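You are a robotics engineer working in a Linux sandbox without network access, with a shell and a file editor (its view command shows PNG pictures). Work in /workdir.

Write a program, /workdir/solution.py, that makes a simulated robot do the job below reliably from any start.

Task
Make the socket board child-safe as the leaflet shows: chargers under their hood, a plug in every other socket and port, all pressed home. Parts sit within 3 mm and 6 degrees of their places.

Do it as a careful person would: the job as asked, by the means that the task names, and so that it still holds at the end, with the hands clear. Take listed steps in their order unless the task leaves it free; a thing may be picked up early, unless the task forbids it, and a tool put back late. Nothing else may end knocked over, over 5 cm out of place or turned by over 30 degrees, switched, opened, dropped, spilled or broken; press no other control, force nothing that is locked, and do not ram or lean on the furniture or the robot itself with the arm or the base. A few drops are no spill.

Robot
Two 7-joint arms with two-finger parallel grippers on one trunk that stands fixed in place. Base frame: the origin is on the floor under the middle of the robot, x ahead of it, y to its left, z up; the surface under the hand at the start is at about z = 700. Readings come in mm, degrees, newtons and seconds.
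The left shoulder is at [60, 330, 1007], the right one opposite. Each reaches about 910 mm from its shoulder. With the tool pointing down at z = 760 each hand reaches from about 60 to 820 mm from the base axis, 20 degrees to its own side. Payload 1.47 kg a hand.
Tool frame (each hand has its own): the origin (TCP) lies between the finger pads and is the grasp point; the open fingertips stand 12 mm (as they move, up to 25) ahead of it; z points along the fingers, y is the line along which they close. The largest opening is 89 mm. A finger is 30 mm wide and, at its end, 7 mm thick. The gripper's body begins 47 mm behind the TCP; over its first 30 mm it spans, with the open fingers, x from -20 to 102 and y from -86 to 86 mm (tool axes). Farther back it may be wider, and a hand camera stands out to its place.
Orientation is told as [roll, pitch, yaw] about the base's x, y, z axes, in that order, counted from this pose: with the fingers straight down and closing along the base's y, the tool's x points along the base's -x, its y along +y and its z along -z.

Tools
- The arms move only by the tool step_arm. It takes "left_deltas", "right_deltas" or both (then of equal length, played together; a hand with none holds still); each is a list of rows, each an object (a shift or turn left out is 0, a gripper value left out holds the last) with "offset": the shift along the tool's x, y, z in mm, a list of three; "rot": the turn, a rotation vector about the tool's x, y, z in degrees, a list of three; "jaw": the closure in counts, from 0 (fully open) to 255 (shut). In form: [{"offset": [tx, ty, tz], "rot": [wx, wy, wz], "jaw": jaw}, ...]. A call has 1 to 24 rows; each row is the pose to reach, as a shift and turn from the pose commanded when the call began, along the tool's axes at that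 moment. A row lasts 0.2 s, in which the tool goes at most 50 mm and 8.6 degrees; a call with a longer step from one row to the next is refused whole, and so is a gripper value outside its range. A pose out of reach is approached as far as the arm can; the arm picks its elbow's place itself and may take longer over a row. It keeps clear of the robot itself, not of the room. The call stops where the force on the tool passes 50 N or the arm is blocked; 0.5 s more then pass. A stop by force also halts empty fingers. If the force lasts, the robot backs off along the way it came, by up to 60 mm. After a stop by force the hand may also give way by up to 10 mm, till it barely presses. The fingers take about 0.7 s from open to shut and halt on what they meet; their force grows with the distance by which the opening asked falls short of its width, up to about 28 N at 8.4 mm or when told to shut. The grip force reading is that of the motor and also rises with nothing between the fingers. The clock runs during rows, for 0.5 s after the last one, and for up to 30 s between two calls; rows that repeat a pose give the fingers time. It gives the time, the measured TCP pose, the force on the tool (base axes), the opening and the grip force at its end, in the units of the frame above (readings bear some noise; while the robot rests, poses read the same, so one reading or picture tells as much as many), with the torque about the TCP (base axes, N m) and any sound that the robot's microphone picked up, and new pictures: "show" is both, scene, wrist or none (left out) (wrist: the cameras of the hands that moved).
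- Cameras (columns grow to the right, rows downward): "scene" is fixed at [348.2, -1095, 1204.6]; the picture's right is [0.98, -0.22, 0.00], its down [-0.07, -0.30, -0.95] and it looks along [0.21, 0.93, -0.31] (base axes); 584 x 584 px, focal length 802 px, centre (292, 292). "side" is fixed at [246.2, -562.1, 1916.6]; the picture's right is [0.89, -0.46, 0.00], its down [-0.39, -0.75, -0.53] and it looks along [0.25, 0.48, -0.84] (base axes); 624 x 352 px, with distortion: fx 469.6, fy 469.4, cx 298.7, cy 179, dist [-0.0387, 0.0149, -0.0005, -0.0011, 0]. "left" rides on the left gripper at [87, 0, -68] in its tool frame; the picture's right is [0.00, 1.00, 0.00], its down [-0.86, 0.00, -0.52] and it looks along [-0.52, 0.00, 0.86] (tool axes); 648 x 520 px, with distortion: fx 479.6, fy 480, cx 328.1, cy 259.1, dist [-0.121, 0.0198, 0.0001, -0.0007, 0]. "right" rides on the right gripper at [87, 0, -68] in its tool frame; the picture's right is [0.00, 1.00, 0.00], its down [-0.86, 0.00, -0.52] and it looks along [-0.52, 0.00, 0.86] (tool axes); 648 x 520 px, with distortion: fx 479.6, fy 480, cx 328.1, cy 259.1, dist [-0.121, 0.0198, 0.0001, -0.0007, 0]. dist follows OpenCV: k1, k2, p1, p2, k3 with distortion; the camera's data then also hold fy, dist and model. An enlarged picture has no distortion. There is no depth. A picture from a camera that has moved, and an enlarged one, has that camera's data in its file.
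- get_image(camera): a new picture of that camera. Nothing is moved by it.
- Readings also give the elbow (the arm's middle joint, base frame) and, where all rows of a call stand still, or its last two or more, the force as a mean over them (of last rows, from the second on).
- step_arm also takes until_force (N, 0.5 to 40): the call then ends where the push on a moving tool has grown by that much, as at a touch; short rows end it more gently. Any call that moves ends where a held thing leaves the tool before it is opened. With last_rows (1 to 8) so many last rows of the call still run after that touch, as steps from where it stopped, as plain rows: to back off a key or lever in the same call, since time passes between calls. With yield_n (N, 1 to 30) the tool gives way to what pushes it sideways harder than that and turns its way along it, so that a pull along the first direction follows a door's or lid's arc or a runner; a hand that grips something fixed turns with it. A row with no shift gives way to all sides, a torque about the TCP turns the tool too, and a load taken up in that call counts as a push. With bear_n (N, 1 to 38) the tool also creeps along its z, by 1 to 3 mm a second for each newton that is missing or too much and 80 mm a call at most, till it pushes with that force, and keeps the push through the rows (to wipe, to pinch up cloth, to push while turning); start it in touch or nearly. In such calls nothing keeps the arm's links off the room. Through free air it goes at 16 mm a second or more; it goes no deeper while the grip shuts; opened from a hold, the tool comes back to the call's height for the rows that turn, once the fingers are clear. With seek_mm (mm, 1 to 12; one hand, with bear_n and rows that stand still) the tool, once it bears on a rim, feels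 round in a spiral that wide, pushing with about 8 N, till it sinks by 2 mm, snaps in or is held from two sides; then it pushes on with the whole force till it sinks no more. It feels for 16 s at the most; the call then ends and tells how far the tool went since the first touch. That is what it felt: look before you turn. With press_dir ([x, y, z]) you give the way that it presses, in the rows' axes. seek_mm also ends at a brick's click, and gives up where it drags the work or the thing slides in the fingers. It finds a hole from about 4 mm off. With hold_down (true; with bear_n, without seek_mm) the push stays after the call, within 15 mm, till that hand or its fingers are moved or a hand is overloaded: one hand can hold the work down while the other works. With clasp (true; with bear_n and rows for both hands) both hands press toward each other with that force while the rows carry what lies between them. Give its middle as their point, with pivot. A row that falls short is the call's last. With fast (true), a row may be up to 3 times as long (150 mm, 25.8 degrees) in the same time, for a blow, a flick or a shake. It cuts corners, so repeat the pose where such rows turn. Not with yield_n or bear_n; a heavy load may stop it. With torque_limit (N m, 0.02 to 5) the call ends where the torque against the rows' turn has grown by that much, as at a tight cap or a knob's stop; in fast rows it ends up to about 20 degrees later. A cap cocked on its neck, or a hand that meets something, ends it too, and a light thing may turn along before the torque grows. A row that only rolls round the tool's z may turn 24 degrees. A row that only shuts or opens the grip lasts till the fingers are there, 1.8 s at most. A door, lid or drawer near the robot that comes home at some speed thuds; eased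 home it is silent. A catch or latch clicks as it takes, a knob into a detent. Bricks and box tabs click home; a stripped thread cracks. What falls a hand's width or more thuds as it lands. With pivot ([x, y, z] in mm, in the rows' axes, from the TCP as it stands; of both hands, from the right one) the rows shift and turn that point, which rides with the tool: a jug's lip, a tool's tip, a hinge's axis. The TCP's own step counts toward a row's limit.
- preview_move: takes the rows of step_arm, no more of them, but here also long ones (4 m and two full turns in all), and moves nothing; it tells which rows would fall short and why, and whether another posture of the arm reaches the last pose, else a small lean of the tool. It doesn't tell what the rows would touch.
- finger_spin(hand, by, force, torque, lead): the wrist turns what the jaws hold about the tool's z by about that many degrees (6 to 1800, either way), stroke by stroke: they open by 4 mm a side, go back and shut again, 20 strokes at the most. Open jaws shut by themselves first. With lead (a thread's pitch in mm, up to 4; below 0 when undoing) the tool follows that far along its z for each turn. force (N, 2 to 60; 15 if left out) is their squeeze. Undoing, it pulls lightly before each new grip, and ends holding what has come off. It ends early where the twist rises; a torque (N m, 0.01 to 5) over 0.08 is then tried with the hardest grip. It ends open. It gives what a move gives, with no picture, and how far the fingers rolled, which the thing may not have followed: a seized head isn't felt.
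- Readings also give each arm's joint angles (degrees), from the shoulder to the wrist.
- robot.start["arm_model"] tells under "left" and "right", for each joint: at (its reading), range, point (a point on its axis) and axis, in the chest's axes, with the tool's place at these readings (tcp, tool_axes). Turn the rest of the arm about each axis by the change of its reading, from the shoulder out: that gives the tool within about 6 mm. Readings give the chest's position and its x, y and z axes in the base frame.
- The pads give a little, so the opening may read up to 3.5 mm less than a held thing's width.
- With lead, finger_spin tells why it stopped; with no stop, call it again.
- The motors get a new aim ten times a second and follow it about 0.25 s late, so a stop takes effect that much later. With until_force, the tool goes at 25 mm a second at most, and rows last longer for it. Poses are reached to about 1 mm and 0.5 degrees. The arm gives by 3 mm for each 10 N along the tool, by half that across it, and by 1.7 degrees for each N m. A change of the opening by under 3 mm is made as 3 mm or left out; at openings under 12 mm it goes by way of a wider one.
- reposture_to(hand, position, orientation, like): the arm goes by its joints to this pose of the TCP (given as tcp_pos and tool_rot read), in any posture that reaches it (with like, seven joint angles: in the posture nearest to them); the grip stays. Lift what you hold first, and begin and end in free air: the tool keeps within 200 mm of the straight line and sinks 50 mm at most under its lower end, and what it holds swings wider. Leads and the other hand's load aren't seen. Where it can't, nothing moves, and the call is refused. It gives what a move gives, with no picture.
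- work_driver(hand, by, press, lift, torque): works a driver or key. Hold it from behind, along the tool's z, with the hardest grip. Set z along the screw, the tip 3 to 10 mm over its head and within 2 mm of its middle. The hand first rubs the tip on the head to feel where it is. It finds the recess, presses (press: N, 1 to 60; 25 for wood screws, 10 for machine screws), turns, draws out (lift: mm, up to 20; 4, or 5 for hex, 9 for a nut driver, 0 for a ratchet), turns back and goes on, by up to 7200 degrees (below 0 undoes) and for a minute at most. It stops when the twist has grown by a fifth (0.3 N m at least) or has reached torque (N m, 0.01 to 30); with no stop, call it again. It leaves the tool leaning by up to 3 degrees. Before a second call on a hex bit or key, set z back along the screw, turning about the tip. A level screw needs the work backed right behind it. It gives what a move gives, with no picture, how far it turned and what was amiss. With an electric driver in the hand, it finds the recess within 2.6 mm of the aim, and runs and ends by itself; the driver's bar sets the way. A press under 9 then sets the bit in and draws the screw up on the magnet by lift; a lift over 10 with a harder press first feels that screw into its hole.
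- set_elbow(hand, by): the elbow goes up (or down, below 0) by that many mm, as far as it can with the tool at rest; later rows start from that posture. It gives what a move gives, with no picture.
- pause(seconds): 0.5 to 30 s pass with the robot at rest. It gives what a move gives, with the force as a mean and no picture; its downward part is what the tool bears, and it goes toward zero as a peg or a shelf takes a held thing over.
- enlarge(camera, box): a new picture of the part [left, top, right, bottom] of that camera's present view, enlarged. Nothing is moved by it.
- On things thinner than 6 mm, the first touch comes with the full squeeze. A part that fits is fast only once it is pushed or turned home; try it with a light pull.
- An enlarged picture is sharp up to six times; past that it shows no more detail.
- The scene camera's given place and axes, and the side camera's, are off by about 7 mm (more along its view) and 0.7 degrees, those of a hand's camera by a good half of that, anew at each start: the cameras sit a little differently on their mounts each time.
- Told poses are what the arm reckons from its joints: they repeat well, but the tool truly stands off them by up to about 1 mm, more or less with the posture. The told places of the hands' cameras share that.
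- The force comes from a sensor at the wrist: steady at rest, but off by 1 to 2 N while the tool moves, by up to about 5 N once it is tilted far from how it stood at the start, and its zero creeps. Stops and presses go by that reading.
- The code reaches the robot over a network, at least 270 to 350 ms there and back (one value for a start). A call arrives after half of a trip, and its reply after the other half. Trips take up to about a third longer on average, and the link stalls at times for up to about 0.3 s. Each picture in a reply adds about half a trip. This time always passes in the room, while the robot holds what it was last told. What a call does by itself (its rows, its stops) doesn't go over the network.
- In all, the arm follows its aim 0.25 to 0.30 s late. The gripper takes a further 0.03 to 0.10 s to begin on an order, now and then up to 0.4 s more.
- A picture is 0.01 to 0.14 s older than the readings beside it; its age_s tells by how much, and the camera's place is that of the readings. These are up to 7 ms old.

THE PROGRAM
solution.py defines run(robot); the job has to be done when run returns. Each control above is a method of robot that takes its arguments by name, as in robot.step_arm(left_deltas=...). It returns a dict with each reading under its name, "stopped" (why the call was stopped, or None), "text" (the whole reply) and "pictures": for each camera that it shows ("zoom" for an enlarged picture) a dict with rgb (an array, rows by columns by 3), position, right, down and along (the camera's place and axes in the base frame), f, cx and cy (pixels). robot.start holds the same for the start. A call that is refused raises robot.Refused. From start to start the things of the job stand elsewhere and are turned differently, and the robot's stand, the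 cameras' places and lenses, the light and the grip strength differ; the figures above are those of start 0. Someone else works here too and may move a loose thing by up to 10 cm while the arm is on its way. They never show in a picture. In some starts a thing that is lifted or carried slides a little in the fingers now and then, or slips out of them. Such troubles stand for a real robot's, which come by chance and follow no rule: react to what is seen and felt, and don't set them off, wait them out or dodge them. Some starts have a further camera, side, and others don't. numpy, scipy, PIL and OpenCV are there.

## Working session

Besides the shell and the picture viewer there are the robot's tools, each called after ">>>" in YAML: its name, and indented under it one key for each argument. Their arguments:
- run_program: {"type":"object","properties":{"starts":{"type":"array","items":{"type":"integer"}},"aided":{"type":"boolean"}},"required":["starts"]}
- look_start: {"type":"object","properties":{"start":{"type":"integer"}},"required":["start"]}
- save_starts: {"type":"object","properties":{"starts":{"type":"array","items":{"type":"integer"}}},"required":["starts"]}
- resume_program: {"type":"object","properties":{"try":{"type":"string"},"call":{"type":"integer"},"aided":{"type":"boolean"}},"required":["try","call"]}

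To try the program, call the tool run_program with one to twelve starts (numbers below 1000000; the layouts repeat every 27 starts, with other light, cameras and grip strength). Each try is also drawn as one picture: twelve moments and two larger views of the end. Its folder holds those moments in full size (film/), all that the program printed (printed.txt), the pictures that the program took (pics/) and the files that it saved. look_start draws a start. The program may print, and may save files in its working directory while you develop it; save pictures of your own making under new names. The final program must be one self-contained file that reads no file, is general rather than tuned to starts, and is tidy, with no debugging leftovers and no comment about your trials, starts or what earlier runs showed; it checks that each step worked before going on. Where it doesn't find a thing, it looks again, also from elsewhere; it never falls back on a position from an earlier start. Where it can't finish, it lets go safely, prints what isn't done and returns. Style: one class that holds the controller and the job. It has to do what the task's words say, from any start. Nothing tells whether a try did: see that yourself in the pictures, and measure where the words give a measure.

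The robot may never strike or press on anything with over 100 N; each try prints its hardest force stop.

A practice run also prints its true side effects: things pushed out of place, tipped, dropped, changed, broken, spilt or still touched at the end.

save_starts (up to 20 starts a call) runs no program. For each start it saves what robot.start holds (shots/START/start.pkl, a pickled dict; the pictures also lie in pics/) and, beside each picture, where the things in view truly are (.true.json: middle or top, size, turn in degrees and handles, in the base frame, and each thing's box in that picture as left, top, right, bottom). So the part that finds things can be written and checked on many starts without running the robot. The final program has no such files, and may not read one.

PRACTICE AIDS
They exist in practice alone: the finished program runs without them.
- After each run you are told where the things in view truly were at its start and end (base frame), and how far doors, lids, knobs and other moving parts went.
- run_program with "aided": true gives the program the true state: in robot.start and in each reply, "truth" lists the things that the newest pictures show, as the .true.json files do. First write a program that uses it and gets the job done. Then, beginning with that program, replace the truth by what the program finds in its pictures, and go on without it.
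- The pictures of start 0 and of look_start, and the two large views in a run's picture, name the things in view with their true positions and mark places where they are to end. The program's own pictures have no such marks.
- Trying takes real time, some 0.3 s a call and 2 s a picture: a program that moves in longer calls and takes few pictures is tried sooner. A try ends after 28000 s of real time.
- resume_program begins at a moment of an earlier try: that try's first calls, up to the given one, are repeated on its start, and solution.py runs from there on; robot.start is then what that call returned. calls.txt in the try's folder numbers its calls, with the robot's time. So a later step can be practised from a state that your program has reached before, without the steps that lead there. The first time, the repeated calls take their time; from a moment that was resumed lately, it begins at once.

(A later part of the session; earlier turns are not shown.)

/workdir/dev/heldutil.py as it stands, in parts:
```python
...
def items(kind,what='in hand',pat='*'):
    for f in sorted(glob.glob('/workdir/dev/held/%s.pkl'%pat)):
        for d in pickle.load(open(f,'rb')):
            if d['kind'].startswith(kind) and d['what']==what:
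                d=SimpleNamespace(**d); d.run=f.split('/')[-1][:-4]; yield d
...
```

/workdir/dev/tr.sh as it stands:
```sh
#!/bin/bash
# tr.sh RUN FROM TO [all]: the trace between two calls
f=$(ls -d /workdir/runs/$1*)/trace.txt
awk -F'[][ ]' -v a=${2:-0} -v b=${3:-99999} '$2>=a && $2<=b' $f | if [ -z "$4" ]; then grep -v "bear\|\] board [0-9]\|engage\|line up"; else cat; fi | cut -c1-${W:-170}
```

```bash
cd /workdir/dev; bash tr.sh 043_start129 630 720 all | grep -v "board 0\|board 1" | cut -c1-170; grep -n "out of reach" -B8 ../runs/043_start129/trace.txt | cut -c1-170
```

```text
[630 1080] seated port plug [396.9, -64.8, 760.0] tilt 0 yaw -158 share 1.00 [0.73, 0.02, -1.01]
[630 1080] === deliver port plug [ 635. -422.  745.]
[639 1094] inspect port plug [634.7, -421.2, 741.5] tilt 3 yaw 89 share 0.72
[639 1094] plan right w 18.0 skew 0 seat 3 cost 1.8 pitch 0 end [341.8, -86.6, 754.5] tilt 0 tooltilt 0
[644 1104] before the grasp port plug [634.7, -420.7, 741.9] tilt 2 yaw 90 share 0.81
[648 1111] in hand port plug [635.5, -419.8, 781.8] tilt 1 yaw 90 share 0.93 moved [-0.2, -0.4, -0.7] [0.1, -2.9, 0.0]
[652 1116] in hand port plug [341.4, -88.4, 793.0] tilt 0 yaw 22 share 1.00 moved [-1.1, -0.3, 1.0] [-0.0, -0.5, 0.1]
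[655 1119] in hand port plug [343.0, -87.1, 774.3] tilt 1 yaw 22 share 1.00 moved [-0.2, -0.0, 0.2] [-0.1, 0.2, 0.2]
[655 1119] line up 0.4 0.5
[657 1125] bear 2.9 [-0.3, -0.2, -0.1] [-1.1, -0.1, 5.7] None
[659 1126] tilt [-0.1, -1.1, -0.0] [-0.5, 0.7, 5.3]
[660 1128] bear 3.3 [-0.1, -0.0, 0.3] [-0.6, 0.0, 5.6] None
[662 1130] tilt [-0.1, -1.0, -0.0] [-0.3, 1.4, 5.4]
[663 1132] bear 3.2 [-0.2, 0.0, -0.4] [-1.5, 0.5, 9.0] None
[664 1132] engage [0.9, 0.1, -1.4] [-1.5, 0.5, 9.0]
[665 1134] bear -5.6 [-0.0, -0.1, -0.0] [0.1, -0.9, 5.3] None
[666 1136] bear -3.0 [0.3, 0.4, 0.4] [1.4, -2.2, 4.9] None
[667 1138] bear -2.7 [0.1, 0.0, -0.0] [0.3, -0.4, 3.6] None
[668 1141] STOP stopped in row 1 (right hand): it sank and bears again, or is held from two sides; the commanded pose is now the measured one [-0.5 -1.2  5.3]
[669 1141] engage [0.7, -0.0, -0.7] [-0.7, -1.4, 5.2]
[670 1143] bear -3.0 [0.4, -0.7, -0.1] [-1.3, -1.8, 5.5] None
[671 1145] bear -3.2 [-0.2, -0.1, -0.2] [-0.7, -1.9, 5.3] None
[672 1147] bear -3.0 [-0.3, -0.0, -0.2] [-0.2, 0.5, 1.0] None
[674 1148] in hand port plug [343.5, -87.3, 782.4] tilt 0 yaw 22 share 1.00 moved [0.0, 0.0, -0.0] [-0.1, -0.4, 0.0]
[677 1150] in hand port plug [342.8, -87.1, 774.0] tilt 1 yaw 22 share 1.00 moved [-0.1, 0.0, 0.0] [0.1, 0.3, -0.1]
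[677 1150] line up 0.7 0.4
[679 1156] bear 2.9 [0.5, 0.3, 0.0] [-0.3, 0.6, 5.2] None
[681 1158] tilt [-0.1, -1.0, -0.0] [-0.7, 0.2, 5.5]
[682 1160] bear 3.1 [-0.2, 0.1, 0.1] [-1.4, 1.8, 5.4] None
[684 1162] tilt [-0.4, -1.0, -0.0] [-0.7, 1.1, 5.3]
[685 1163] bear 3.3 [0.1, -0.2, -0.0] [-3.0, 0.5, 11.8] None
[686 1163] engage [1.7, 0.1, -1.4] [-3.0, 0.5, 11.8]
[687 1166] bear -7.6 [0.0, 0.0, -0.0] [1.3, -0.9, 4.8] None
[688 1167] bear -2.6 [-0.0, 0.1, 0.1] [0.8, -1.2, 4.8] None
[689 1169] bear -2.6 [0.1, 0.1, 0.1] [-0.2, 0.5, 0.2] None
[690 1172] STOP stopped in row 1 (right hand): it sank and bears again, or is held from two sides; the commanded pose is now the measured one [-0.9 -1.1  5.2]
[691 1172] engage [-0.2, 0.4, -1.0] [-1.2, -1.5, 5.0]
[692 1174] bear -2.8 [0.5, -0.4, 0.0] [-1.6, -1.5, 5.5] None
[693 1176] bear -3.2 [-0.3, 0.1, -0.0] [1.3, -1.8, 4.8] None
[694 1178] bear -2.6 [-0.1, -0.0, 0.2] [-0.1, 0.2, 0.3] None
[696 1180] in hand port plug [342.7, -86.3, 781.5] tilt 1 yaw 21 share 1.00 moved [-0.1, -0.0, 0.1] [-0.1, -0.1, -0.0]
[699 1182] in hand port plug [343.4, -87.0, 774.3] tilt 1 yaw 21 share 0.99 moved [0.0, -0.0, -0.0] [-0.1, 0.1, 0.0]
[699 1182] line up 0.6 0.3
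[701 1187] bear 3.0 [-0.3, -0.2, -0.0] [-1.4, 0.6, 5.5] None
[703 1189] tilt [-0.3, -1.0, -0.0] [-0.2, 0.1, 5.2]
[704 1191] bear 3.4 [-0.0, 0.0, 0.0] [-1.2, 1.9, 5.6] None
[706 1193] tilt [-0.3, -0.9, -0.0] [-0.4, 0.5, 5.1]
[707 1194] bear 3.4 [0.0, 0.0, -0.1] [-1.7, 0.8, 11.0] None
[708 1194] engage [2.0, -0.4, -1.7] [-1.7, 0.8, 11.0]
[709 1197] bear -7.0 [-0.0, 0.1, -0.2] [0.1, -0.5, 5.0] None
[710 1199] bear -2.8 [0.2, -0.1, 0.4] [0.7, -1.6, 4.8] None
[711 1200] bear -2.6 [0.1, 0.1, -0.1] [1.1, -1.3, 3.3] None
[712 1204] STOP stopped in row 1 (right hand): it sank and bears again, or is held from two sides; the commanded pose is now the measured one [-0.3 -0.6  5.4]
[713 1204] engage [1.4, -0.9, -1.2] [-0.5, -1.2, 5.1]
[714 1206] bear -2.9 [-0.1, -0.5, -0.0] [-1.3, -1.3, 5.3] None
[715 1208] bear -3.0 [-0.0, 0.1, -0.0] [-0.7, -1.3, 5.3] None
[716 1209] bear -3.0 [-0.0, 0.1, 0.1] [0.1, -0.3, 0.3] None
[718 1211] in hand port plug [344.1, -86.2, 782.2] tilt 0 yaw 22 share 1.00 moved [0.1, 0.0, -0.1] [-0.0, -0.2, -0.0]
[718 1211] SETBACK the port plug does not go in
45-[90 170] bear 5.6 [0.4, 0.4, -0.0] [-0.7, 0.6, 17.9] None
46-[91 171] bear 5.6 [0.2, 0.4, -0.1] [0.6, 0.3, 22.5] None
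47-[92 173] bear -12.0 [0.0, 0.4, -0.0] [0.5, -0.8, 11.2] None
48-[93 175] bear -7.1 [-0.2, -0.4, -0.0] [0.2, 0.3, 5.3] None
49-[94 177] bear -3.0 [-0.6, -0.7, 0.0] [-1.5, 0.6, 2.7] None
50-[97 180] board 0.99 137/137 [0.24, -0.12, 0.11] [0.03, 0.04, 0.07]
51-[98 180] board 0.86 36/39 [0.05, 0.04, 0.03] [0.0, 0.0, -0.01]
52-[98 180] seated three-pin plug [687.7, -43.9, 770.1] tilt 1 yaw -158 share 0.99 [0.29, 0.0, 6.83]
53:[98 180] SETBACK the pose is out of reach
```

```bash
cd /workdir/dev; python show.py ../runs/043_start129 529 533 536 565 644 648 652 655 612 608 747 757; grep -n '"engage"\|"bear"\|"line up"' ../src/g_handle.py; bash tr.sh 043_start129 598 630 all| grep -v "board 0\|board 1\|bear" | cut -c1-150;  bash tr.sh 043_start129 743 791 all| grep -v "board 0\|board 1\|bear" | cut -c1-150
```

```text
164:            self.note("line up", distance, angle)
193:        self.note("bear", step, lean, self.force(hand) - press.force, self.reading.get("heard"))
230:        self.note("engage", (inverse(self.board @ seat) @ self.tool(hand) @ self.held.frame)[:3, 3] - UP * entry, self.force(hand) - press.force)
237:            self.note("engage", (inverse(self.board @ seat) @ self.tool(hand) @ self.held.frame)[:3, 3] - UP * entry, self.force(hand) - press.force)
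[598 1013] listed [('port ', [681, -420, 742]), ('port ', [635, -422, 745]), ('hood', [754, -403, 742]), ('charg', [665, 306, 755]), ('charg', [600, 3
[598 1013] === deliver port plug [ 681. -420.  742.]
[599 1023] straighten left [ 15.  14.  19.  79. -24.  61.  39.]
[605 1030] inspect port plug [680.6, -419.9, 741.4] tilt 6 yaw 89 share 0.77
[605 1030] plan right w 18.0 skew 0 seat 1 cost 2.2 pitch 0 end [392.5, -65.7, 756.5] tilt 1 tooltilt 1
[608 1036] before the grasp port plug [680.8, -419.3, 741.2] tilt 5 yaw 90 share 0.79
[612 1043] in hand port plug [681.5, -421.1, 782.6] tilt 1 yaw 90 share 1.00 moved [-0.4, -0.4, -1.0] [0.1, 4.3, -0.2]
[616 1048] in hand port plug [392.8, -66.5, 795.7] tilt 0 yaw -158 share 1.00 moved [-1.0, -0.2, 1.3] [-0.2, -0.7, 0.2]
[619 1052] in hand port plug [393.5, -66.4, 775.7] tilt 2 yaw -158 share 1.00 moved [-0.4, -0.0, 0.1] [-0.1, 1.0, 0.1]
[619 1052] line up 0.9 1.4
[620 1056] engage [-0.7, -0.4, -1.0] [-2.6, -1.7, 8.0]
[622 1070] HEARD snap
[622 1070] engage [-3.6, -0.7, -9.7] [0.8, 0.0, 0.9]
[630 1080] seated port plug [396.9, -64.8, 760.0] tilt 0 yaw -158 share 1.00 [0.73, 0.02, -1.01]
[630 1080] === deliver port plug [ 635. -422.  745.]
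[743 1250] listed [('port ', [635, -419, 741]), ('hood', [754, -403, 742]), ('charg', [665, 305, 755]), ('charg', [600, 305, 756]), ('charg', [537, 30
[743 1250] === deliver port plug [ 635. -419.  741.]
[744 1260] straighten left [ 12.  14.  23.  78. -26.  62.  40.]
[753 1273] inspect port plug [635.8, -418.3, 742.2] tilt 1 yaw 90 share 0.78
[753 1273] plan right w 18.0 skew 0 seat 3 cost 2.1 pitch 8 end [342.4, -85.0, 755.8] tilt 1 tooltilt 8
[758 1284] before the grasp port plug [635.7, -418.7, 742.3] tilt 1 yaw 90 share 1.00
[762 1291] in hand port plug [635.8, -418.1, 780.1] tilt 1 yaw 90 share 0.91 moved [-0.9, -0.4, 1.2] [0.1, -0.5, 0.1]
[766 1296] in hand port plug [344.3, -85.5, 797.2] tilt 1 yaw -158 share 1.00 moved [0.7, -0.1, -1.2] [0.1, -1.9, -0.1]
[769 1300] in hand port plug [343.9, -86.2, 775.9] tilt 1 yaw -159 share 1.00 moved [0.5, -0.1, -0.5] [-0.1, 0.1, 0.2]
[769 1300] line up 1.1 0.5
[773 1307] tilt [-0.3, -1.2, -0.0] [-0.3, 0.3, 5.2]
[776 1311] tilt [-0.0, -1.3, -0.0] [-0.6, 0.9, 5.4]
[778 1312] engage [-1.9, -0.1, -0.0] [-3.0, -0.9, 12.1]
[783 1325] HEARD snap
[783 1325] engage [0.3, -1.0, -7.8] [-0.9, -1.6, 4.8]
[791 1335] seated port plug [341.9, -86.2, 760.8] tilt 2 yaw -159 share 0.99 [0.37, -0.06, 0.19]
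[791 1335] === deliver charger [537. 306. 759.]
```

View /workdir/dev/m1.png

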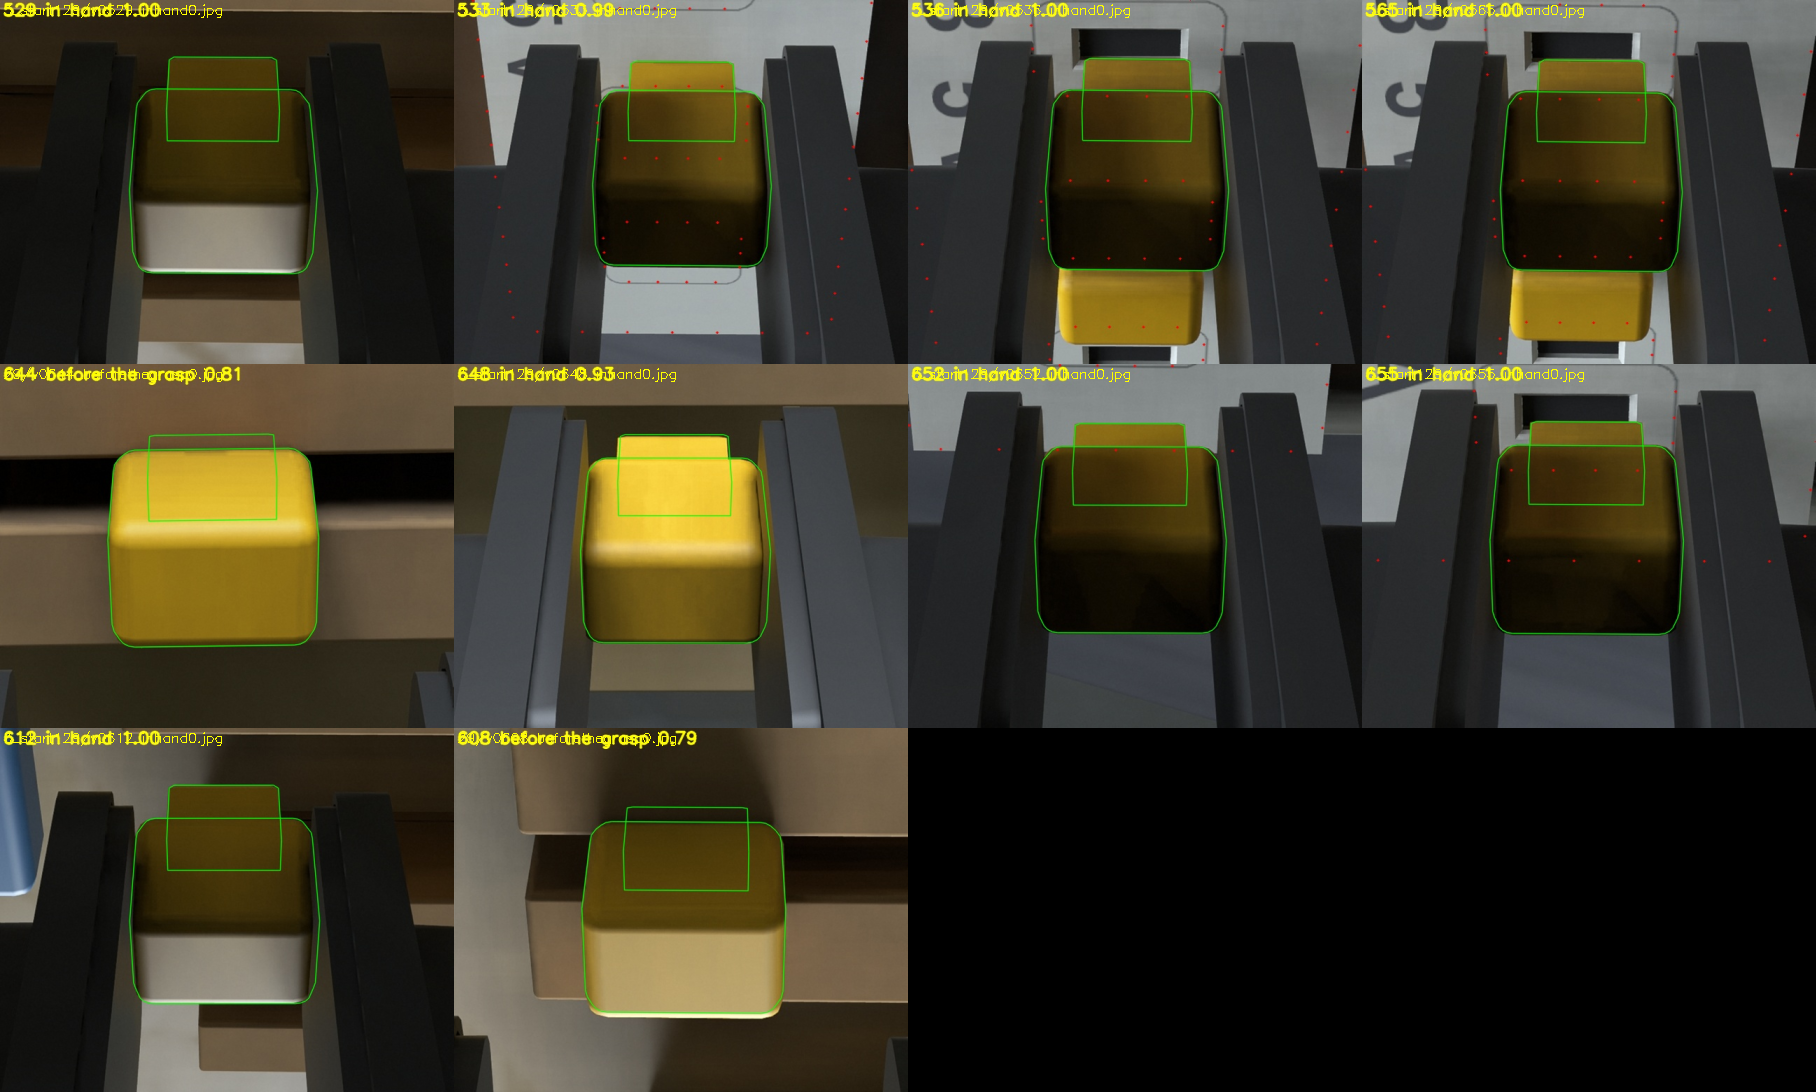

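```bash
cd /workdir/dev; cat > t48.py <<'E'
import glob,re,collections,numpy as np
S=collections.defaultdict(list)
for run in sorted(glob.glob('../runs/0[34]*_start*')):
    try: L=open(run+'/trace.txt').read().splitlines()
    except: continue
    kind=None; cur=None
    for l in L:
        m=re.search(r'=== deliver (\S+)',l)
        if m: kind=m[1]; cur=None
        m=re.search(r'\[(\d+) \d+\] engage (\[.*?\]) (\[.*?\])',l)
        if m:
            if cur is None: cur=dict(run=run[8:],call=int(m[1]),e=[],ok=False,n=0); S[kind].append(cur)
            cur['e'].append((eval(m[2]),eval(m[3])))
        if cur is not None and '] line up' in l and not cur['ok']: cur['n']+=1
        if cur is not None and '] seated' in l: cur['ok']=True
for k,v in S.items():
    z=np.array([c['e'][0][0][2] for c in v])
    print(k,len(v),'first z pct',np.percentile(z,[5,25,50,75,90,97]),'on rim(>-2.2)',(z>-2.2).sum(),'retries',sum(c['n']>0 for c in v),'failed',sum(not c['ok'] for c in v))
    if k!='hood':
      for c in v:
        if c['e'][0][0][2]>-2.2 and (k!='port' or c['n']): print('    ',c['run'],c['call'],[e[0] for e in c['e']][:3],c['n'],c['ok'])
v=[c for c in S['port'] if c['e'][0][0][2]>-2.2 and len(c['e'])>1 and not c['n']]
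print(np.array([c['e'][0][0]+c['e'][1][0] for c in v]))
E
python t48.py
```

```text
three-pin 228 first z pct [-12.065 -11.4   -10.8    -0.6     0.2     0.6  ] on rim(>-2.2) 64 retries 1 failed 0
     030_start54 275 [[0.9, -1.0, 1.7], [-0.4, 3.4, -10.5]] 0 True
     030_start55 76 [[0.5, 0.3, 0.5], [-2.2, -0.3, -11.7]] 0 True
     030_start55 130 [[0.1, 1.1, 0.1], [-1.6, -2.0, -7.8]] 0 True
     030_start55 165 [[-1.0, 0.5, -0.0], [-1.6, -0.2, -11.6]] 0 True
     030_start55 203 [[-0.4, -0.3, -0.1], [-1.3, -0.6, -11.9]] 0 True
     030_start55 237 [[-0.4, -0.2, -0.2], [-1.5, -0.6, -11.6]] 0 True
     030_start57 74 [[-0.4, 0.4, 0.2], [2.2, 0.0, -10.8]] 0 True
     030_start57 111 [[0.2, 0.2, -0.4], [1.6, -0.5, -12.2]] 0 True
     030_start57 146 [[-0.0, 0.8, -0.3], [1.9, -0.6, -12.2]] 0 True
     030_start57 213 [[0.2, -0.0, -0.4], [0.9, -1.0, -11.5]] 0 True
     030_start58 132 [[-1.1, 0.6, 0.6], [1.9, -0.1, -10.3]] 0 True
     030_start58 193 [[-0.9, 1.0, -0.2], [0.6, 0.1, -11.8]] 0 True
     030_start58 290 [[0.0, 1.1, 0.3], [0.8, 0.6, -11.0]] 0 True
     030_start59 71 [[-0.5, -0.3, -0.0], [1.9, 1.3, -12.0]] 0 True
     030_start59 105 [[-0.6, 0.2, -0.2], [0.9, -0.0, -11.5]] 0 True
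     030_start59 141 [[-1.3, 0.5, 0.1], [1.9, 1.0, -11.2]] 0 True
     030_start59 214 [[0.0, 0.2, -0.7], [0.1, -0.2, -11.6]] 0 True
     030_start59 251 [[-0.9, 1.3, -1.0], [1.1, 1.1, -12.9]] 0 True
     031_start60 131 [[0.5, -0.3, 0.3], [-0.4, 1.3, -10.1]] 0 True
     031_start60 166 [[0.6, 0.9, 3.0], [-0.9, 3.4, -9.2]] 0 True
     031_start61 78 [[-1.2, 0.0, 0.3], [0.5, -2.0, -11.4]] 0 True
     031_start64 143 [[0.2, -0.1, 0.6], [-1.9, 0.3, -9.8]] 0 True
     031_start64 182 [[0.8, -0.6, -1.4], [-1.0, -1.5, -7.9]] 0 True
     031_start65 175 [[-1.5, 0.7, -0.0], [-0.3, -3.4, -9.1]] 0 True
     031_start65 216 [[0.1, 1.3, 0.1], [-1.5, -2.3, -11.8]] 0 True
     031_start72 196 [[-0.7, 0.8, -0.3], [0.8, -1.3, -11.8]] 0 True
     032_start102 72 [[0.1, 0.6, 0.4], [-1.0, -0.4, -10.5]] 0 True
     032_start102 109 [[0.1, 0.7, 0.0], [-1.5, -1.0, -11.9]] 0 True
     032_start103 270 [[-0.2, -0.9, 0.9], [1.0, 0.6, -10.0]] 0 True
     032_start104 76 [[1.0, -0.8, 0.7], [0.6, 3.2, -11.4]] 0 True
     032_start104 115 [[0.6, 0.1, 0.4], [0.4, 2.1, -11.3]] 0 True
     032_start104 149 [[0.8, -0.2, 0.1], [-0.5, 1.4, -11.8]] 0 True
     032_start104 183 [[0.4, -0.6, 0.8], [-0.1, 3.0, -11.2]] 0 True
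     032_start106 195 [[0.5, -1.5, -0.1], [1.9, 0.4, -12.4]] 0 True
     032_start106 378 [[-0.7, -1.0, 0.1], [0.7, -1.4, 0.1], [-0.1, -0.6, 0.2]] 1 True
     033_start107 107 [[-0.0, 0.4, -0.6], [0.9, -1.1, -11.0]] 0 True
     033_start109 230 [[0.0, 0.8, 0.6], [0.7, -0.4, -11.2]] 0 True
     033_start110 168 [[0.1, -0.2, -0.7], [-0.4, -0.5, -12.2]] 0 True
     033_start111 108 [[-0.7, 0.1, -0.6], [4.0, 1.4, -15.3]] 0 True
     033_start112 102 [[-0.1, -0.2, 0.3], [-1.4, 0.7, -11.6]] 0 True
     033_start112 134 [[-1.0, 0.1, 0.2], [0.4, 3.7, -10.6]] 0 True
     033_start112 194 [[-0.3, -0.2, -0.1], [0.2, 2.7, -11.6]] 0 True
     033_start112 225 [[-0.7, -0.3, 0.0], [-1.5, 0.8, -11.5]] 0 True
     039_start113 71 [[0.1, 0.3, -0.4], [0.5, 0.1, -11.6]] 0 True
     039_start113 104 [[-0.3, -0.1, -0.1], [0.5, -0.2, -11.2]] 0 True
     039_start113 141 [[-1.2, 0.8, 0.4], [1.9, -1.4, -11.6]] 0 True
     039_start113 249 [[-1.3, 0.3, -0.4], [2.0, -0.2, -12.7]] 0 True
     039_start114 156 [[0.3, 0.1, -0.3], [-0.1, -1.0, -11.6]] 0 True
     039_start116 72 [[-0.3, -0.6, -0.7], [-1.5, -0.7, -11.6]] 0 True
     039_start116 104 [[0.2, 1.0, 0.4], [-1.2, -0.6, -11.4]] 0 True
     039_start116 141 [[0.7, 0.1, 0.3], [-1.2, -1.0, -11.3]] 0 True
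     039_start116 212 [[-0.4, 1.1, 0.4], [-1.2, -0.5, -11.7]] 0 True
     039_start116 245 [[0.6, 0.6, 0.1], [-3.2, -0.9, -12.0]] 0 True
     040_start119 332 [[-0.5, 0.8, 0.5], [1.4, -1.0, -11.6]] 0 True
     040_start120 211 [[0.2, 0.7, -0.3], [-0.9, -1.2, -11.9]] 0 True
     040_start124 105 [[-0.3, 0.7, -0.6], [-0.6, 1.8, -11.7]] 0 True
     043_start129 77 [[-1.0, 0.9, 0.2], [4.3, 0.2, -5.5]] 0 True
     043_start129 141 [[-0.3, 0.8, 0.2], [3.2, -0.4, -10.2]] 0 True
     043_start129 224 [[-0.7, 0.7, 0.1], [2.0, -1.9, -11.6]] 0 True
     043_start129 257 [[-0.7, 0.9, 0.2], [1.7, -1.9, -11.9]] 0 True
     043_start129 292 [[0.1, 0.9, -0.0], [2.8, -0.7, -11.5]] 0 True
     043_start134 107 [[-0.6, 1.6, 0.5], [1.3, 0.1, -11.1]] 0 True
     043_start134 180 [[-0.9, 0.9, 0.0], [0.6, -2.0, -9.4]] 0 True
     043_start134 251 [[-1.5, 0.3, -0.5], [1.6, 0.4, -12.8]] 0 True
two-pin 114 first z pct [-11.3   -10.9   -10.3    -9.625  -0.6     0.222] on rim(>-2.2) 25 retries 0 failed 0
     030_start56 315 [[0.5, 0.8, -0.3], [0.8, -0.5, -10.5]] 0 True
     030_start58 325 [[-1.1, -0.2, -0.7], [1.1, -0.6, -11.3]] 0 True
     030_start59 294 [[-0.2, 1.1, -0.4], [-0.0, 0.1, -10.4]] 0 True
     031_start60 458 [[1.0, -0.5, 0.3], [-1.5, -0.2, -10.7]] 0 True
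     031_start64 344 [[-0.1, -0.1, -1.4], [1.6, -0.3, -12.5]] 0 True
     031_start72 361 [[0.1, -0.1, -1.1], [0.5, 0.0, -11.7]] 0 True
     032_start103 340 [[0.1, -0.4, -0.8], [0.2, 0.3, -11.3]] 0 True
     033_start112 400 [[-0.2, 1.1, 0.8], [-0.7, 0.3, -9.4]] 0 True
     039_start113 288 [[-0.6, -0.9, -0.8], [1.8, -0.8, -11.8]] 0 True
     039_start113 350 [[-1.4, -0.3, -0.4], [1.7, -0.8, -11.0]] 0 True
     039_start118 460 [[0.6, -0.7, -0.6], [0.2, -0.1, -10.7]] 0 True
     040_start119 405 [[0.3, 0.9, -1.0], [0.7, -0.0, -10.9]] 0 True
     040_start119 471 [[0.1, -0.2, -1.4], [0.8, -0.3, -11.7]] 0 True
     040_start120 416 [[0.1, -0.4, -1.1], [-0.2, -1.3, -11.3]] 0 True
     040_start120 448 [[0.0, 0.2, -0.8], [-0.6, -1.3, -11.7]] 0 True
     040_start120 480 [[0.0, -0.2, -1.2], [-0.3, -1.0, -11.2]] 0 True
     040_start123 315 [[-0.7, 0.2, 0.0], [0.3, -0.9, -10.2]] 0 True
     040_start123 349 [[-0.0, -0.8, -1.5], [-0.2, -0.7, -10.3]] 0 True
     040_start124 343 [[-0.1, -0.3, -0.6], [0.7, 1.0, -10.8]] 0 True
     043_start129 368 [[0.4, 0.3, -0.9], [1.0, -1.1, -11.3]] 0 True
     043_start129 400 [[-0.8, 0.2, 0.1], [2.0, -1.9, -11.1]] 0 True
     043_start129 433 [[-1.6, 0.0, 0.4], [1.3, -0.9, -11.1]] 0 True
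     043_start134 286 [[-1.0, 0.0, 0.1], [1.1, -0.3, -11.0]] 0 True
     043_start134 318 [[-1.4, -0.4, 0.3], [1.1, -0.6, -11.0]] 0 True
     043_start134 349 [[-1.4, -0.2, -0.2], [2.0, -0.7, -11.5]] 0 True
port 155 first z pct [-6.5 -5.5 -4.7 -1.6 -0.9  0. ] on rim(>-2.2) 59 retries 5 failed 3
     031_start60 523 [[0.0, -1.2, 1.6], [7.2, 1.4, -0.5], [-0.7, -0.3, 1.8]] 4 False
     031_start72 431 [[0.6, 1.0, -0.6], [1.3, 2.4, 3.6], [0.1, -0.4, -2.0]] 2 True
     032_start105 460 [[-0.2, -0.8, -0.2], [-0.6, -5.4, -1.1], [-0.9, 0.3, -1.6]] 2 True
     043_start129 540 [[-0.6, 0.4, -0.6], [-0.2, 0.6, -0.4], [-0.2, -0.8, -0.7]] 3 False
     043_start129 664 [[0.9, 0.1, -1.4], [0.7, -0.0, -0.7], [1.7, 0.1, -1.4]] 2 False
charger 114 first z pct [-12.8   -12.    -11.2    -1.825  -1.13   -0.417] on rim(>-2.2) 32 retries 2 failed 0
     030_start55 651 [[-0.4, -0.4, -1.3], [1.8, -0.0, -11.8]] 0 True
     030_start57 535 [[-1.3, 0.8, -1.8], [1.9, -1.0, -12.6]] 0 True
     030_start57 603 [[0.4, -1.1, -1.0], [-2.1, -2.1, -13.5]] 0 True
     030_start58 601 [[-0.3, -0.3, -2.0], [1.5, 0.2, -12.2]] 0 True
     030_start58 635 [[-0.3, -1.1, -1.6], [2.4, -1.1, -12.1]] 0 True
     030_start59 644 [[-0.9, -0.1, -1.9], [3.2, 1.3, -12.2]] 0 True
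     031_start61 611 [[1.5, -0.5, 4.5], [1.4, -6.5, 3.6], [1.3, -1.6, -11.8]] 1 True
     031_start61 656 [[-0.5, 0.7, -1.3], [2.2, -1.7, -12.0]] 0 True
     031_start64 572 [[-0.7, -0.8, -1.8], [1.3, 1.8, -12.2]] 0 True
     031_start64 605 [[-0.7, -0.5, -1.5], [1.7, 1.9, -12.2]] 0 True
     031_start72 614 [[-0.2, -0.9, -1.6], [-2.3, 2.9, -14.4]] 0 True
     032_start104 518 [[-0.3, -1.1, -1.6], [1.5, 1.8, -12.5]] 0 True
     032_start106 657 [[-0.5, -0.4, -0.8], [1.7, -0.4, -11.2]] 0 True
     033_start109 538 [[0.2, -1.3, -1.1], [-0.7, 0.2, -12.1]] 0 True
     033_start112 607 [[-0.4, -0.1, -1.8], [0.3, 1.9, -12.0]] 0 True
     039_start113 547 [[-0.5, 0.0, -1.3], [1.7, -0.0, -10.4]] 0 True
     039_start114 600 [[0.0, -0.4, -1.2], [-0.5, 1.1, -11.6]] 0 True
     039_start116 509 [[-0.3, 0.9, -1.4], [0.5, 1.9, -11.4]] 0 True
     039_start116 541 [[-0.9, -0.6, -0.6], [1.2, 1.6, -11.1]] 0 True
     039_start116 575 [[0.1, 0.4, -1.6], [2.5, -1.8, -12.4]] 0 True
     039_start117 552 [[-0.9, 0.4, -1.6], [1.4, -0.3, -12.3]] 0 True
     039_start118 680 [[-0.1, 0.4, 5.3], [-8.6, 6.0, 5.3], [1.7, -0.3, 4.4]] 3 True
     040_start119 700 [[0.9, -0.3, -1.2], [-1.6, -0.8, -10.9]] 0 True
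     040_start123 557 [[-0.2, -1.2, -1.2], [0.5, 3.3, -11.8]] 0 True
     040_start123 589 [[-0.4, -1.3, -1.1], [-0.3, 1.3, -11.7]] 0 True
     040_start123 624 [[-0.5, -1.0, -1.6], [1.9, 0.7, -12.7]] 0 True
     040_start124 583 [[-1.2, -0.2, -0.8], [1.8, 0.6, -11.8]] 0 True
     043_start129 815 [[0.0, -0.3, -0.6], [-0.7, 0.9, -11.1]] 0 True
     043_start129 882 [[-0.1, 0.9, -0.3], [2.8, -0.3, -10.7]] 0 True
     043_start134 515 [[0.9, -0.5, -0.3], [-1.5, 1.4, -11.3]] 0 True
     043_start134 552 [[-0.3, 0.8, -1.9], [2.2, 1.6, -12.9]] 0 True
     043_start134 586 [[-0.2, -0.2, -1.1], [2.6, 0.2, -12.1]] 0 True
hood 39 first z pct [-7.44  -6.6   -0.4    0.2    0.72   1.588] on rim(>-2.2) 22 retries 2 failed 0
[[ -0.1   0.2   1.2  -0.2   4.5  -4.9]
 [ -1.1  -0.8  -0.6   2.   -0.6  -9.7]
 [  0.6  -0.4  -1.6   0.6   0.7 -10.2]
 [ -0.6  -0.5  -1.6   2.5  -0.7  -6.6]
 [ -0.6  -0.7  -1.6   0.3   2.5 -10.4]
 [ -0.4  -0.6  -1.5  -0.1   2.3 -10.2]
 [ -0.4  -0.5  -0.7   3.   -0.3  -5.8]
 [  0.2  -1.   -1.9   0.5   3.9 -10.6]
 [  0.4  -0.8  -1.7   1.3   1.9  -9.2]
 [ -0.9   0.3  -0.6  -0.3  -0.1  -9.7]
 [  0.3   1.2  -0.4   0.3  -0.8  -9. ]
 [  0.   -0.4  -1.9  -0.    1.3 -10.2]
 [  0.5  -0.1  -1.7   0.7   0.7  -9.8]
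 [  1.7  -0.7   0.8  -0.2   1.5  -3.9]
 [ -0.8  -0.3  -1.4   1.4  -0.2 -10.4]
 [ -0.3  -0.   -1.6  -0.5  -0.7  -9.8]
 [ -0.3  -0.   -1.6  -1.3  -1.2  -9.5]
 [ -0.2   0.   -1.3  -0.5   1.1 -10.1]
 [ -0.2  -0.4  -1.6  -0.4   2.2  -6.8]
 [  0.2   0.4  -1.7  -0.3   0.8 -10.6]
 [  0.    0.3  -1.3   0.1  -0.7  -8.3]
 [ -0.2  -0.   -0.9   0.1  -1.1  -9.3]
 [ -1.1   0.3  -1.9  -0.3   1.7 -10.3]
 [ -0.3  -0.4  -1.5   1.9   1.   -6.5]
 [  0.7  -0.2  -2.    1.7  -1.  -10.4]
 [  0.7  -0.6  -1.6  -0.7   2.  -10.6]
 [  0.5  -0.6  -1.4  -0.3   0.1  -9.9]
 [  0.3  -0.5  -1.8   1.7   2.2 -10.3]
 [ -0.3   0.1  -0.9  -1.7   0.7  -9.4]
 [  0.3   1.2   1.1  -0.1  -1.6  -7.9]
 [ -1.   -0.4  -1.4  -0.6   3.3 -10.4]
 [ -0.4   0.1  -2.1   0.6   1.  -10.4]
 [ -0.9  -1.1  -1.5   1.    2.3 -10.6]
 [  0.3  -1.3  -1.7   0.6   3.7  -9. ]
 [  0.1  -1.   -1.9   0.3   3.3  -7.1]
 [  0.7   1.   -1.2   0.7  -0.1  -9.4]
 [ -1.3  -1.2  -1.2  -1.1   1.1 -10.1]
 [ -0.3  -0.8  -1.1   1.4   0.4 -10. ]
 [  0.7  -0.1  -1.5  -0.4   1.4 -10.5]
 [ -0.1   0.8  -1.9  -1.3   1.4 -10.1]
 [ -0.7   0.1  -1.7   2.6  -3.4 -10.1]
 [ -0.5  -0.5  -1.    0.6   1.5  -9.9]
 [ -1.1  -0.6  -0.8   0.1   1.5 -10. ]
 [ -0.4   0.7  -1.8   0.2   0.2 -10.4]
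 [ -0.4  -1.   -1.3  -0.7   2.   -9.6]
 [ -0.9   1.   -1.2   1.1  -0.   -5.8]
 [  1.3  -0.8  -1.5   2.6   4.1 -10.3]
 [  0.3  -1.6  -1.4   0.    3.3  -8.2]
 [ -0.9  -0.5  -0.7   1.9   0.7  -6. ]
 [ -0.7  -0.4  -1.   -3.6  -0.7  -9.7]
 [ -1.9  -0.1  -0.    0.3  -1.   -7.8]
 [ -0.3   0.2  -1.2   1.1   1.   -8.2]
 [ -1.8  -0.3  -0.    1.7  -0.6  -4.8]
 [ -1.   -1.4  -1.4   2.8  -0.4  -5.8]]
```

```bash
cd /workdir; ls; ls dev | head -80; wc -l src/*.py; diff -r src dev/src_041 | head -300
```

```text
__pycache__
dev
pics
runs
shots
solution.py
src
start0
ba.pkl
ba.py
base.py
build.py
collect_fol.py
collect_held.py
collect_insp.py
e1.py
e2.py
e3.py
e4.py
e5.py
ed.py
ends.py
final_041.py
fol
folutil.py
grid.py
held
heldutil.py
hoodf.pkl
hoods.py
hook_collect.py
hook_drop.py
hook_log.py
hook_survey.py
hook_trace.py
insp
insputil.py
kin.py
lastpics.py
logs.py
m1.png
m2.png
mont.py
moves.py
o1.txt
o2.txt
o44a.txt
o44b.txt
rawm.py
rawutil.py
rect.py
rect2.py
replay.py
rp.py
show.py
sm.py
sol.py
sol_021.py
src_021
src_024
src_027
src_029
src_032
src_041
t1.py
t10.py
t11.py
t12.py
t13.py
t14.py
t15.py
t16.py
t17.py
t18.py
t19.py
t2.py
t20.py
t21.py
t22.py
t23.py
t24.py
t25.py
t26.py
t27.py
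t28.py
t29.py
t3.py
t30.py
   227 src/a_geometry.py
   154 src/b_shapes.py
   533 src/c_vision.py
   114 src/d_map.py
   386 src/e_plan.py
   337 src/f_job.py
   436 src/g_handle.py
  2187 total
diff -r src/c_vision.py dev/src_041/c_vision.py
266,268d265
< LEVEL, PROPPED = turn([[0, 0, 0]]), turn(about(2, np.arange(0, 360, 45)) @ [22, 0, 0])
< 
< 
403,411d399
< def rim_evidence(frame, patch, eye):
<     """The summed evidence of the hood's deep blue rim, on the sides that face the camera."""
<     half, rim = HOOD.pieces[1].half, np.zeros(patch.clear.shape, np.uint8)
<     corners = box_corners([*-half[:2], 0], [*half[:2], PAD_HEIGHT])
<     for axis in np.flatnonzero(abs(eye[:2]) > half[:2]):
<         paint(rim, patch, apply(frame, corners[corners[:, axis] * eye[axis] > 0]), 1)
<     return np.clip(patch.edges - 1.1, -1, 1)[(rim & patch.clear) > 0].sum()
< 
< 
413c401
<     """How well a pose explains the part's colour, its shading and its marks, as an area."""
---
>     """How well a pose explains the part's colour, its shading and its mark, as an area."""
429c417
<     gain += rim_evidence(frame, patch, eye[0]) if kind is HOOD else -3 * patch.evidence[faces == 1].sum()
---
>     gain -= 3 * patch.evidence[faces == 1].sum()
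449,450c437,438
< def candidates(kind, patches, guess, leans=LEVEL):
<     """Resting poses at all yaws and leans, each shifted to where it covers most of the colour; the best come first."""
---
> def candidates(kind, patches, guess):
>     """Resting poses at all yaws, each shifted to where it covers most of the colour; the best come first."""
454,455c442,443
<     for way, yaw, lean in itertools.product(kind.ways, range(0, 360, 15), leans):
<         frame = placed(kind, lean @ about(2, yaw) @ way.rotation, guess)
---
>     for way, yaw in itertools.product(kind.ways, range(0, 360, 15)):
>         frame = placed(kind, about(2, yaw) @ way.rotation, guess)
476,480c464,465
< def locate(kind, views, clears, expected, floor, leans=LEVEL):
<     """The pose of a loose part over this floor, near the expected one, with the share of its outline that agrees.
< 
<     Where no level rest fits well, the part may be propped up on something.
<     """
---
> def locate(kind, views, clears, expected, floor):
>     """The pose of a loose part over this floor, near the expected one, with the share of its outline that agrees."""
485,486c470
<         reaches = (8, 6) * (kind is HOOD) + (4, 2.5, 1.5, 0.8, 0.4)
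<         fits = [fit_part(kind, frame, fine, [8, 8, 8, 6, 6, 15], reaches=reaches) for frame in frames]
---
>         fits = [fit_part(kind, frame, fine, [8, 8, 8, 6, 6, 15]) for frame in frames]
492c476
<     for frame in sorted(candidates(kind, coarse, guess, leans), key=lambda frame: sunk(frame) > 4):
---
>     for frame in sorted(candidates(kind, coarse, guess), key=lambda frame: sunk(frame) > 4):
502c486
<     if kind in (PORT_PLUG, CHARGER, HOOD):
---
>     if kind in (PORT_PLUG, CHARGER):
506,510c490
<     share = min(share, contrast_of(kind, frame, fine) + 0.2)
<     if share < 0.65 and leans is LEVEL:
<         propped = locate(kind, views, clears, expected, floor, PROPPED)
<         return propped if propped[1] > share + 0.08 else (frame, share)
<     return frame, share
---
>     return frame, min(share, contrast_of(kind, frame, fine) + 0.2)
diff -r src/e_plan.py dev/src_041/e_plan.py
151c151
<         return hold_costs(start[None], room + twist)[0]
---
>         return hold_costs(start[None], room + grasps.cost + twist)[0]
159,179d158
<     def next_step(values, offers, sources, skews):
<         """The cheapest carry from one of these poses; None if it proves unfit, and the costs are then amended."""
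<         total = puts + values[:, None, None] + offers.min(0) + np.float32(grasps.cost)
<         end, side, grasp = np.unravel_index(np.argmin(total), total.shape)
<         hand, source, tool = list(arms)[side], np.argmin(offers[:, side, grasp]), grasps.tool[grasp]
<         alike = angle_between(np.swapaxes(grasps.tool[:, :3, :3], 1, 2), tool[:3, :3].T).max(1) < 1
<         rest = end - len(numbers)
<         if end in unchecked:
<             unchecked.remove(end)
<             puts[end:end + 1], takes[rest:rest + 1] = station_costs(ends[end:end + 1], rocks[rest], margins)
<         elif not within_reach(arms[hand], sources[source] @ tool):
<             offers[source, side, alike] = np.inf
<         elif not within_reach(arms[hand], ends[end] @ tool):
<             puts[end, side, alike] = np.inf
<         else:
<             drop = 0 if rest < 0 or np.isfinite(takes[rest, side, grasp]) else DROP
<             return SimpleNamespace(hand=hand, grasp=tool, contact=grasps.contact[grasp], width=grasps.width[grasp],
<                                    skew=skews[source], end=shifted(ends[end], UP * drop), rough=False, rest=rest,
<                                    seat=numbers[end] if rest < 0 else None, cost=total[end, side, grasp])
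<         return None
< 
181,183c160,161
<         """The first carry of the cheapest chain that the arms can follow to its end, else of the likeliest one."""
<         picks, likeliest = np.array([pick_costs(skew) for skew in skews]), None
<         for _ in range(250):
---
>         picks, unchecked = np.array([pick_costs(skew) for skew in skews]), set(range(len(numbers), len(ends)))
>         for _ in range(120):
188,197c166,186
<             if not np.isfinite(puts + values[:, None, None] + picks.min(0)).any():
<                 break
<             first = step = next_step(values, picks, [skewed(kind, frame, skew) for skew in skews], skews)
<             likeliest = first or likeliest
<             for _ in range(5):
<                 if step is not None and step.seat is None:
<                     step = next_step(values, takes[step.rest, None], ends[len(numbers) + step.rest, None], [0])
<             if step is not None:
<                 return first
<         return likeliest
---
>             total = puts + values[:, None, None] + picks.min(0)
>             end, side, grasp = np.unravel_index(np.argmin(total), total.shape)
>             if not np.isfinite(total[end, side, grasp]):
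>                 return None
>             hand, skew, tool = list(arms)[side], np.argmin(picks[:, side, grasp]), grasps.tool[grasp]
>             alike = angle_between(np.swapaxes(grasps.tool[:, :3, :3], 1, 2), tool[:3, :3].T).max(1) < 1
>             if end in unchecked:
>                 unchecked.remove(end)
>                 rest = end - len(numbers)
>                 puts[end:end + 1], takes[rest:rest + 1] = station_costs(ends[end:end + 1], rocks[rest], margins)
>             elif not within_reach(arms[hand], skewed(kind, frame, skews[skew]) @ tool):
>                 picks[skew, side, alike] = np.inf
>             elif not within_reach(arms[hand], ends[end] @ tool):
>                 puts[end, side, alike] = np.inf
>             else:
>                 seated = end < len(numbers)
>                 drop = 0 if seated or np.isfinite(takes[end - len(numbers), side, grasp]) else DROP
>                 return SimpleNamespace(hand=hand, grasp=tool, contact=grasps.contact[grasp], width=grasps.width[grasp],
>                                        skew=skews[skew], end=shifted(ends[end], UP * drop), rough=False,
>                                        seat=numbers[end] if seated else None, cost=total[end, side, grasp])
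>         return None
205c194
<     takes, rocks, unchecked = puts[:0], [], set()
---
>     takes, rocks = puts[:0], []
214d202
<     unchecked.update(range(len(numbers), len(ends)))
```

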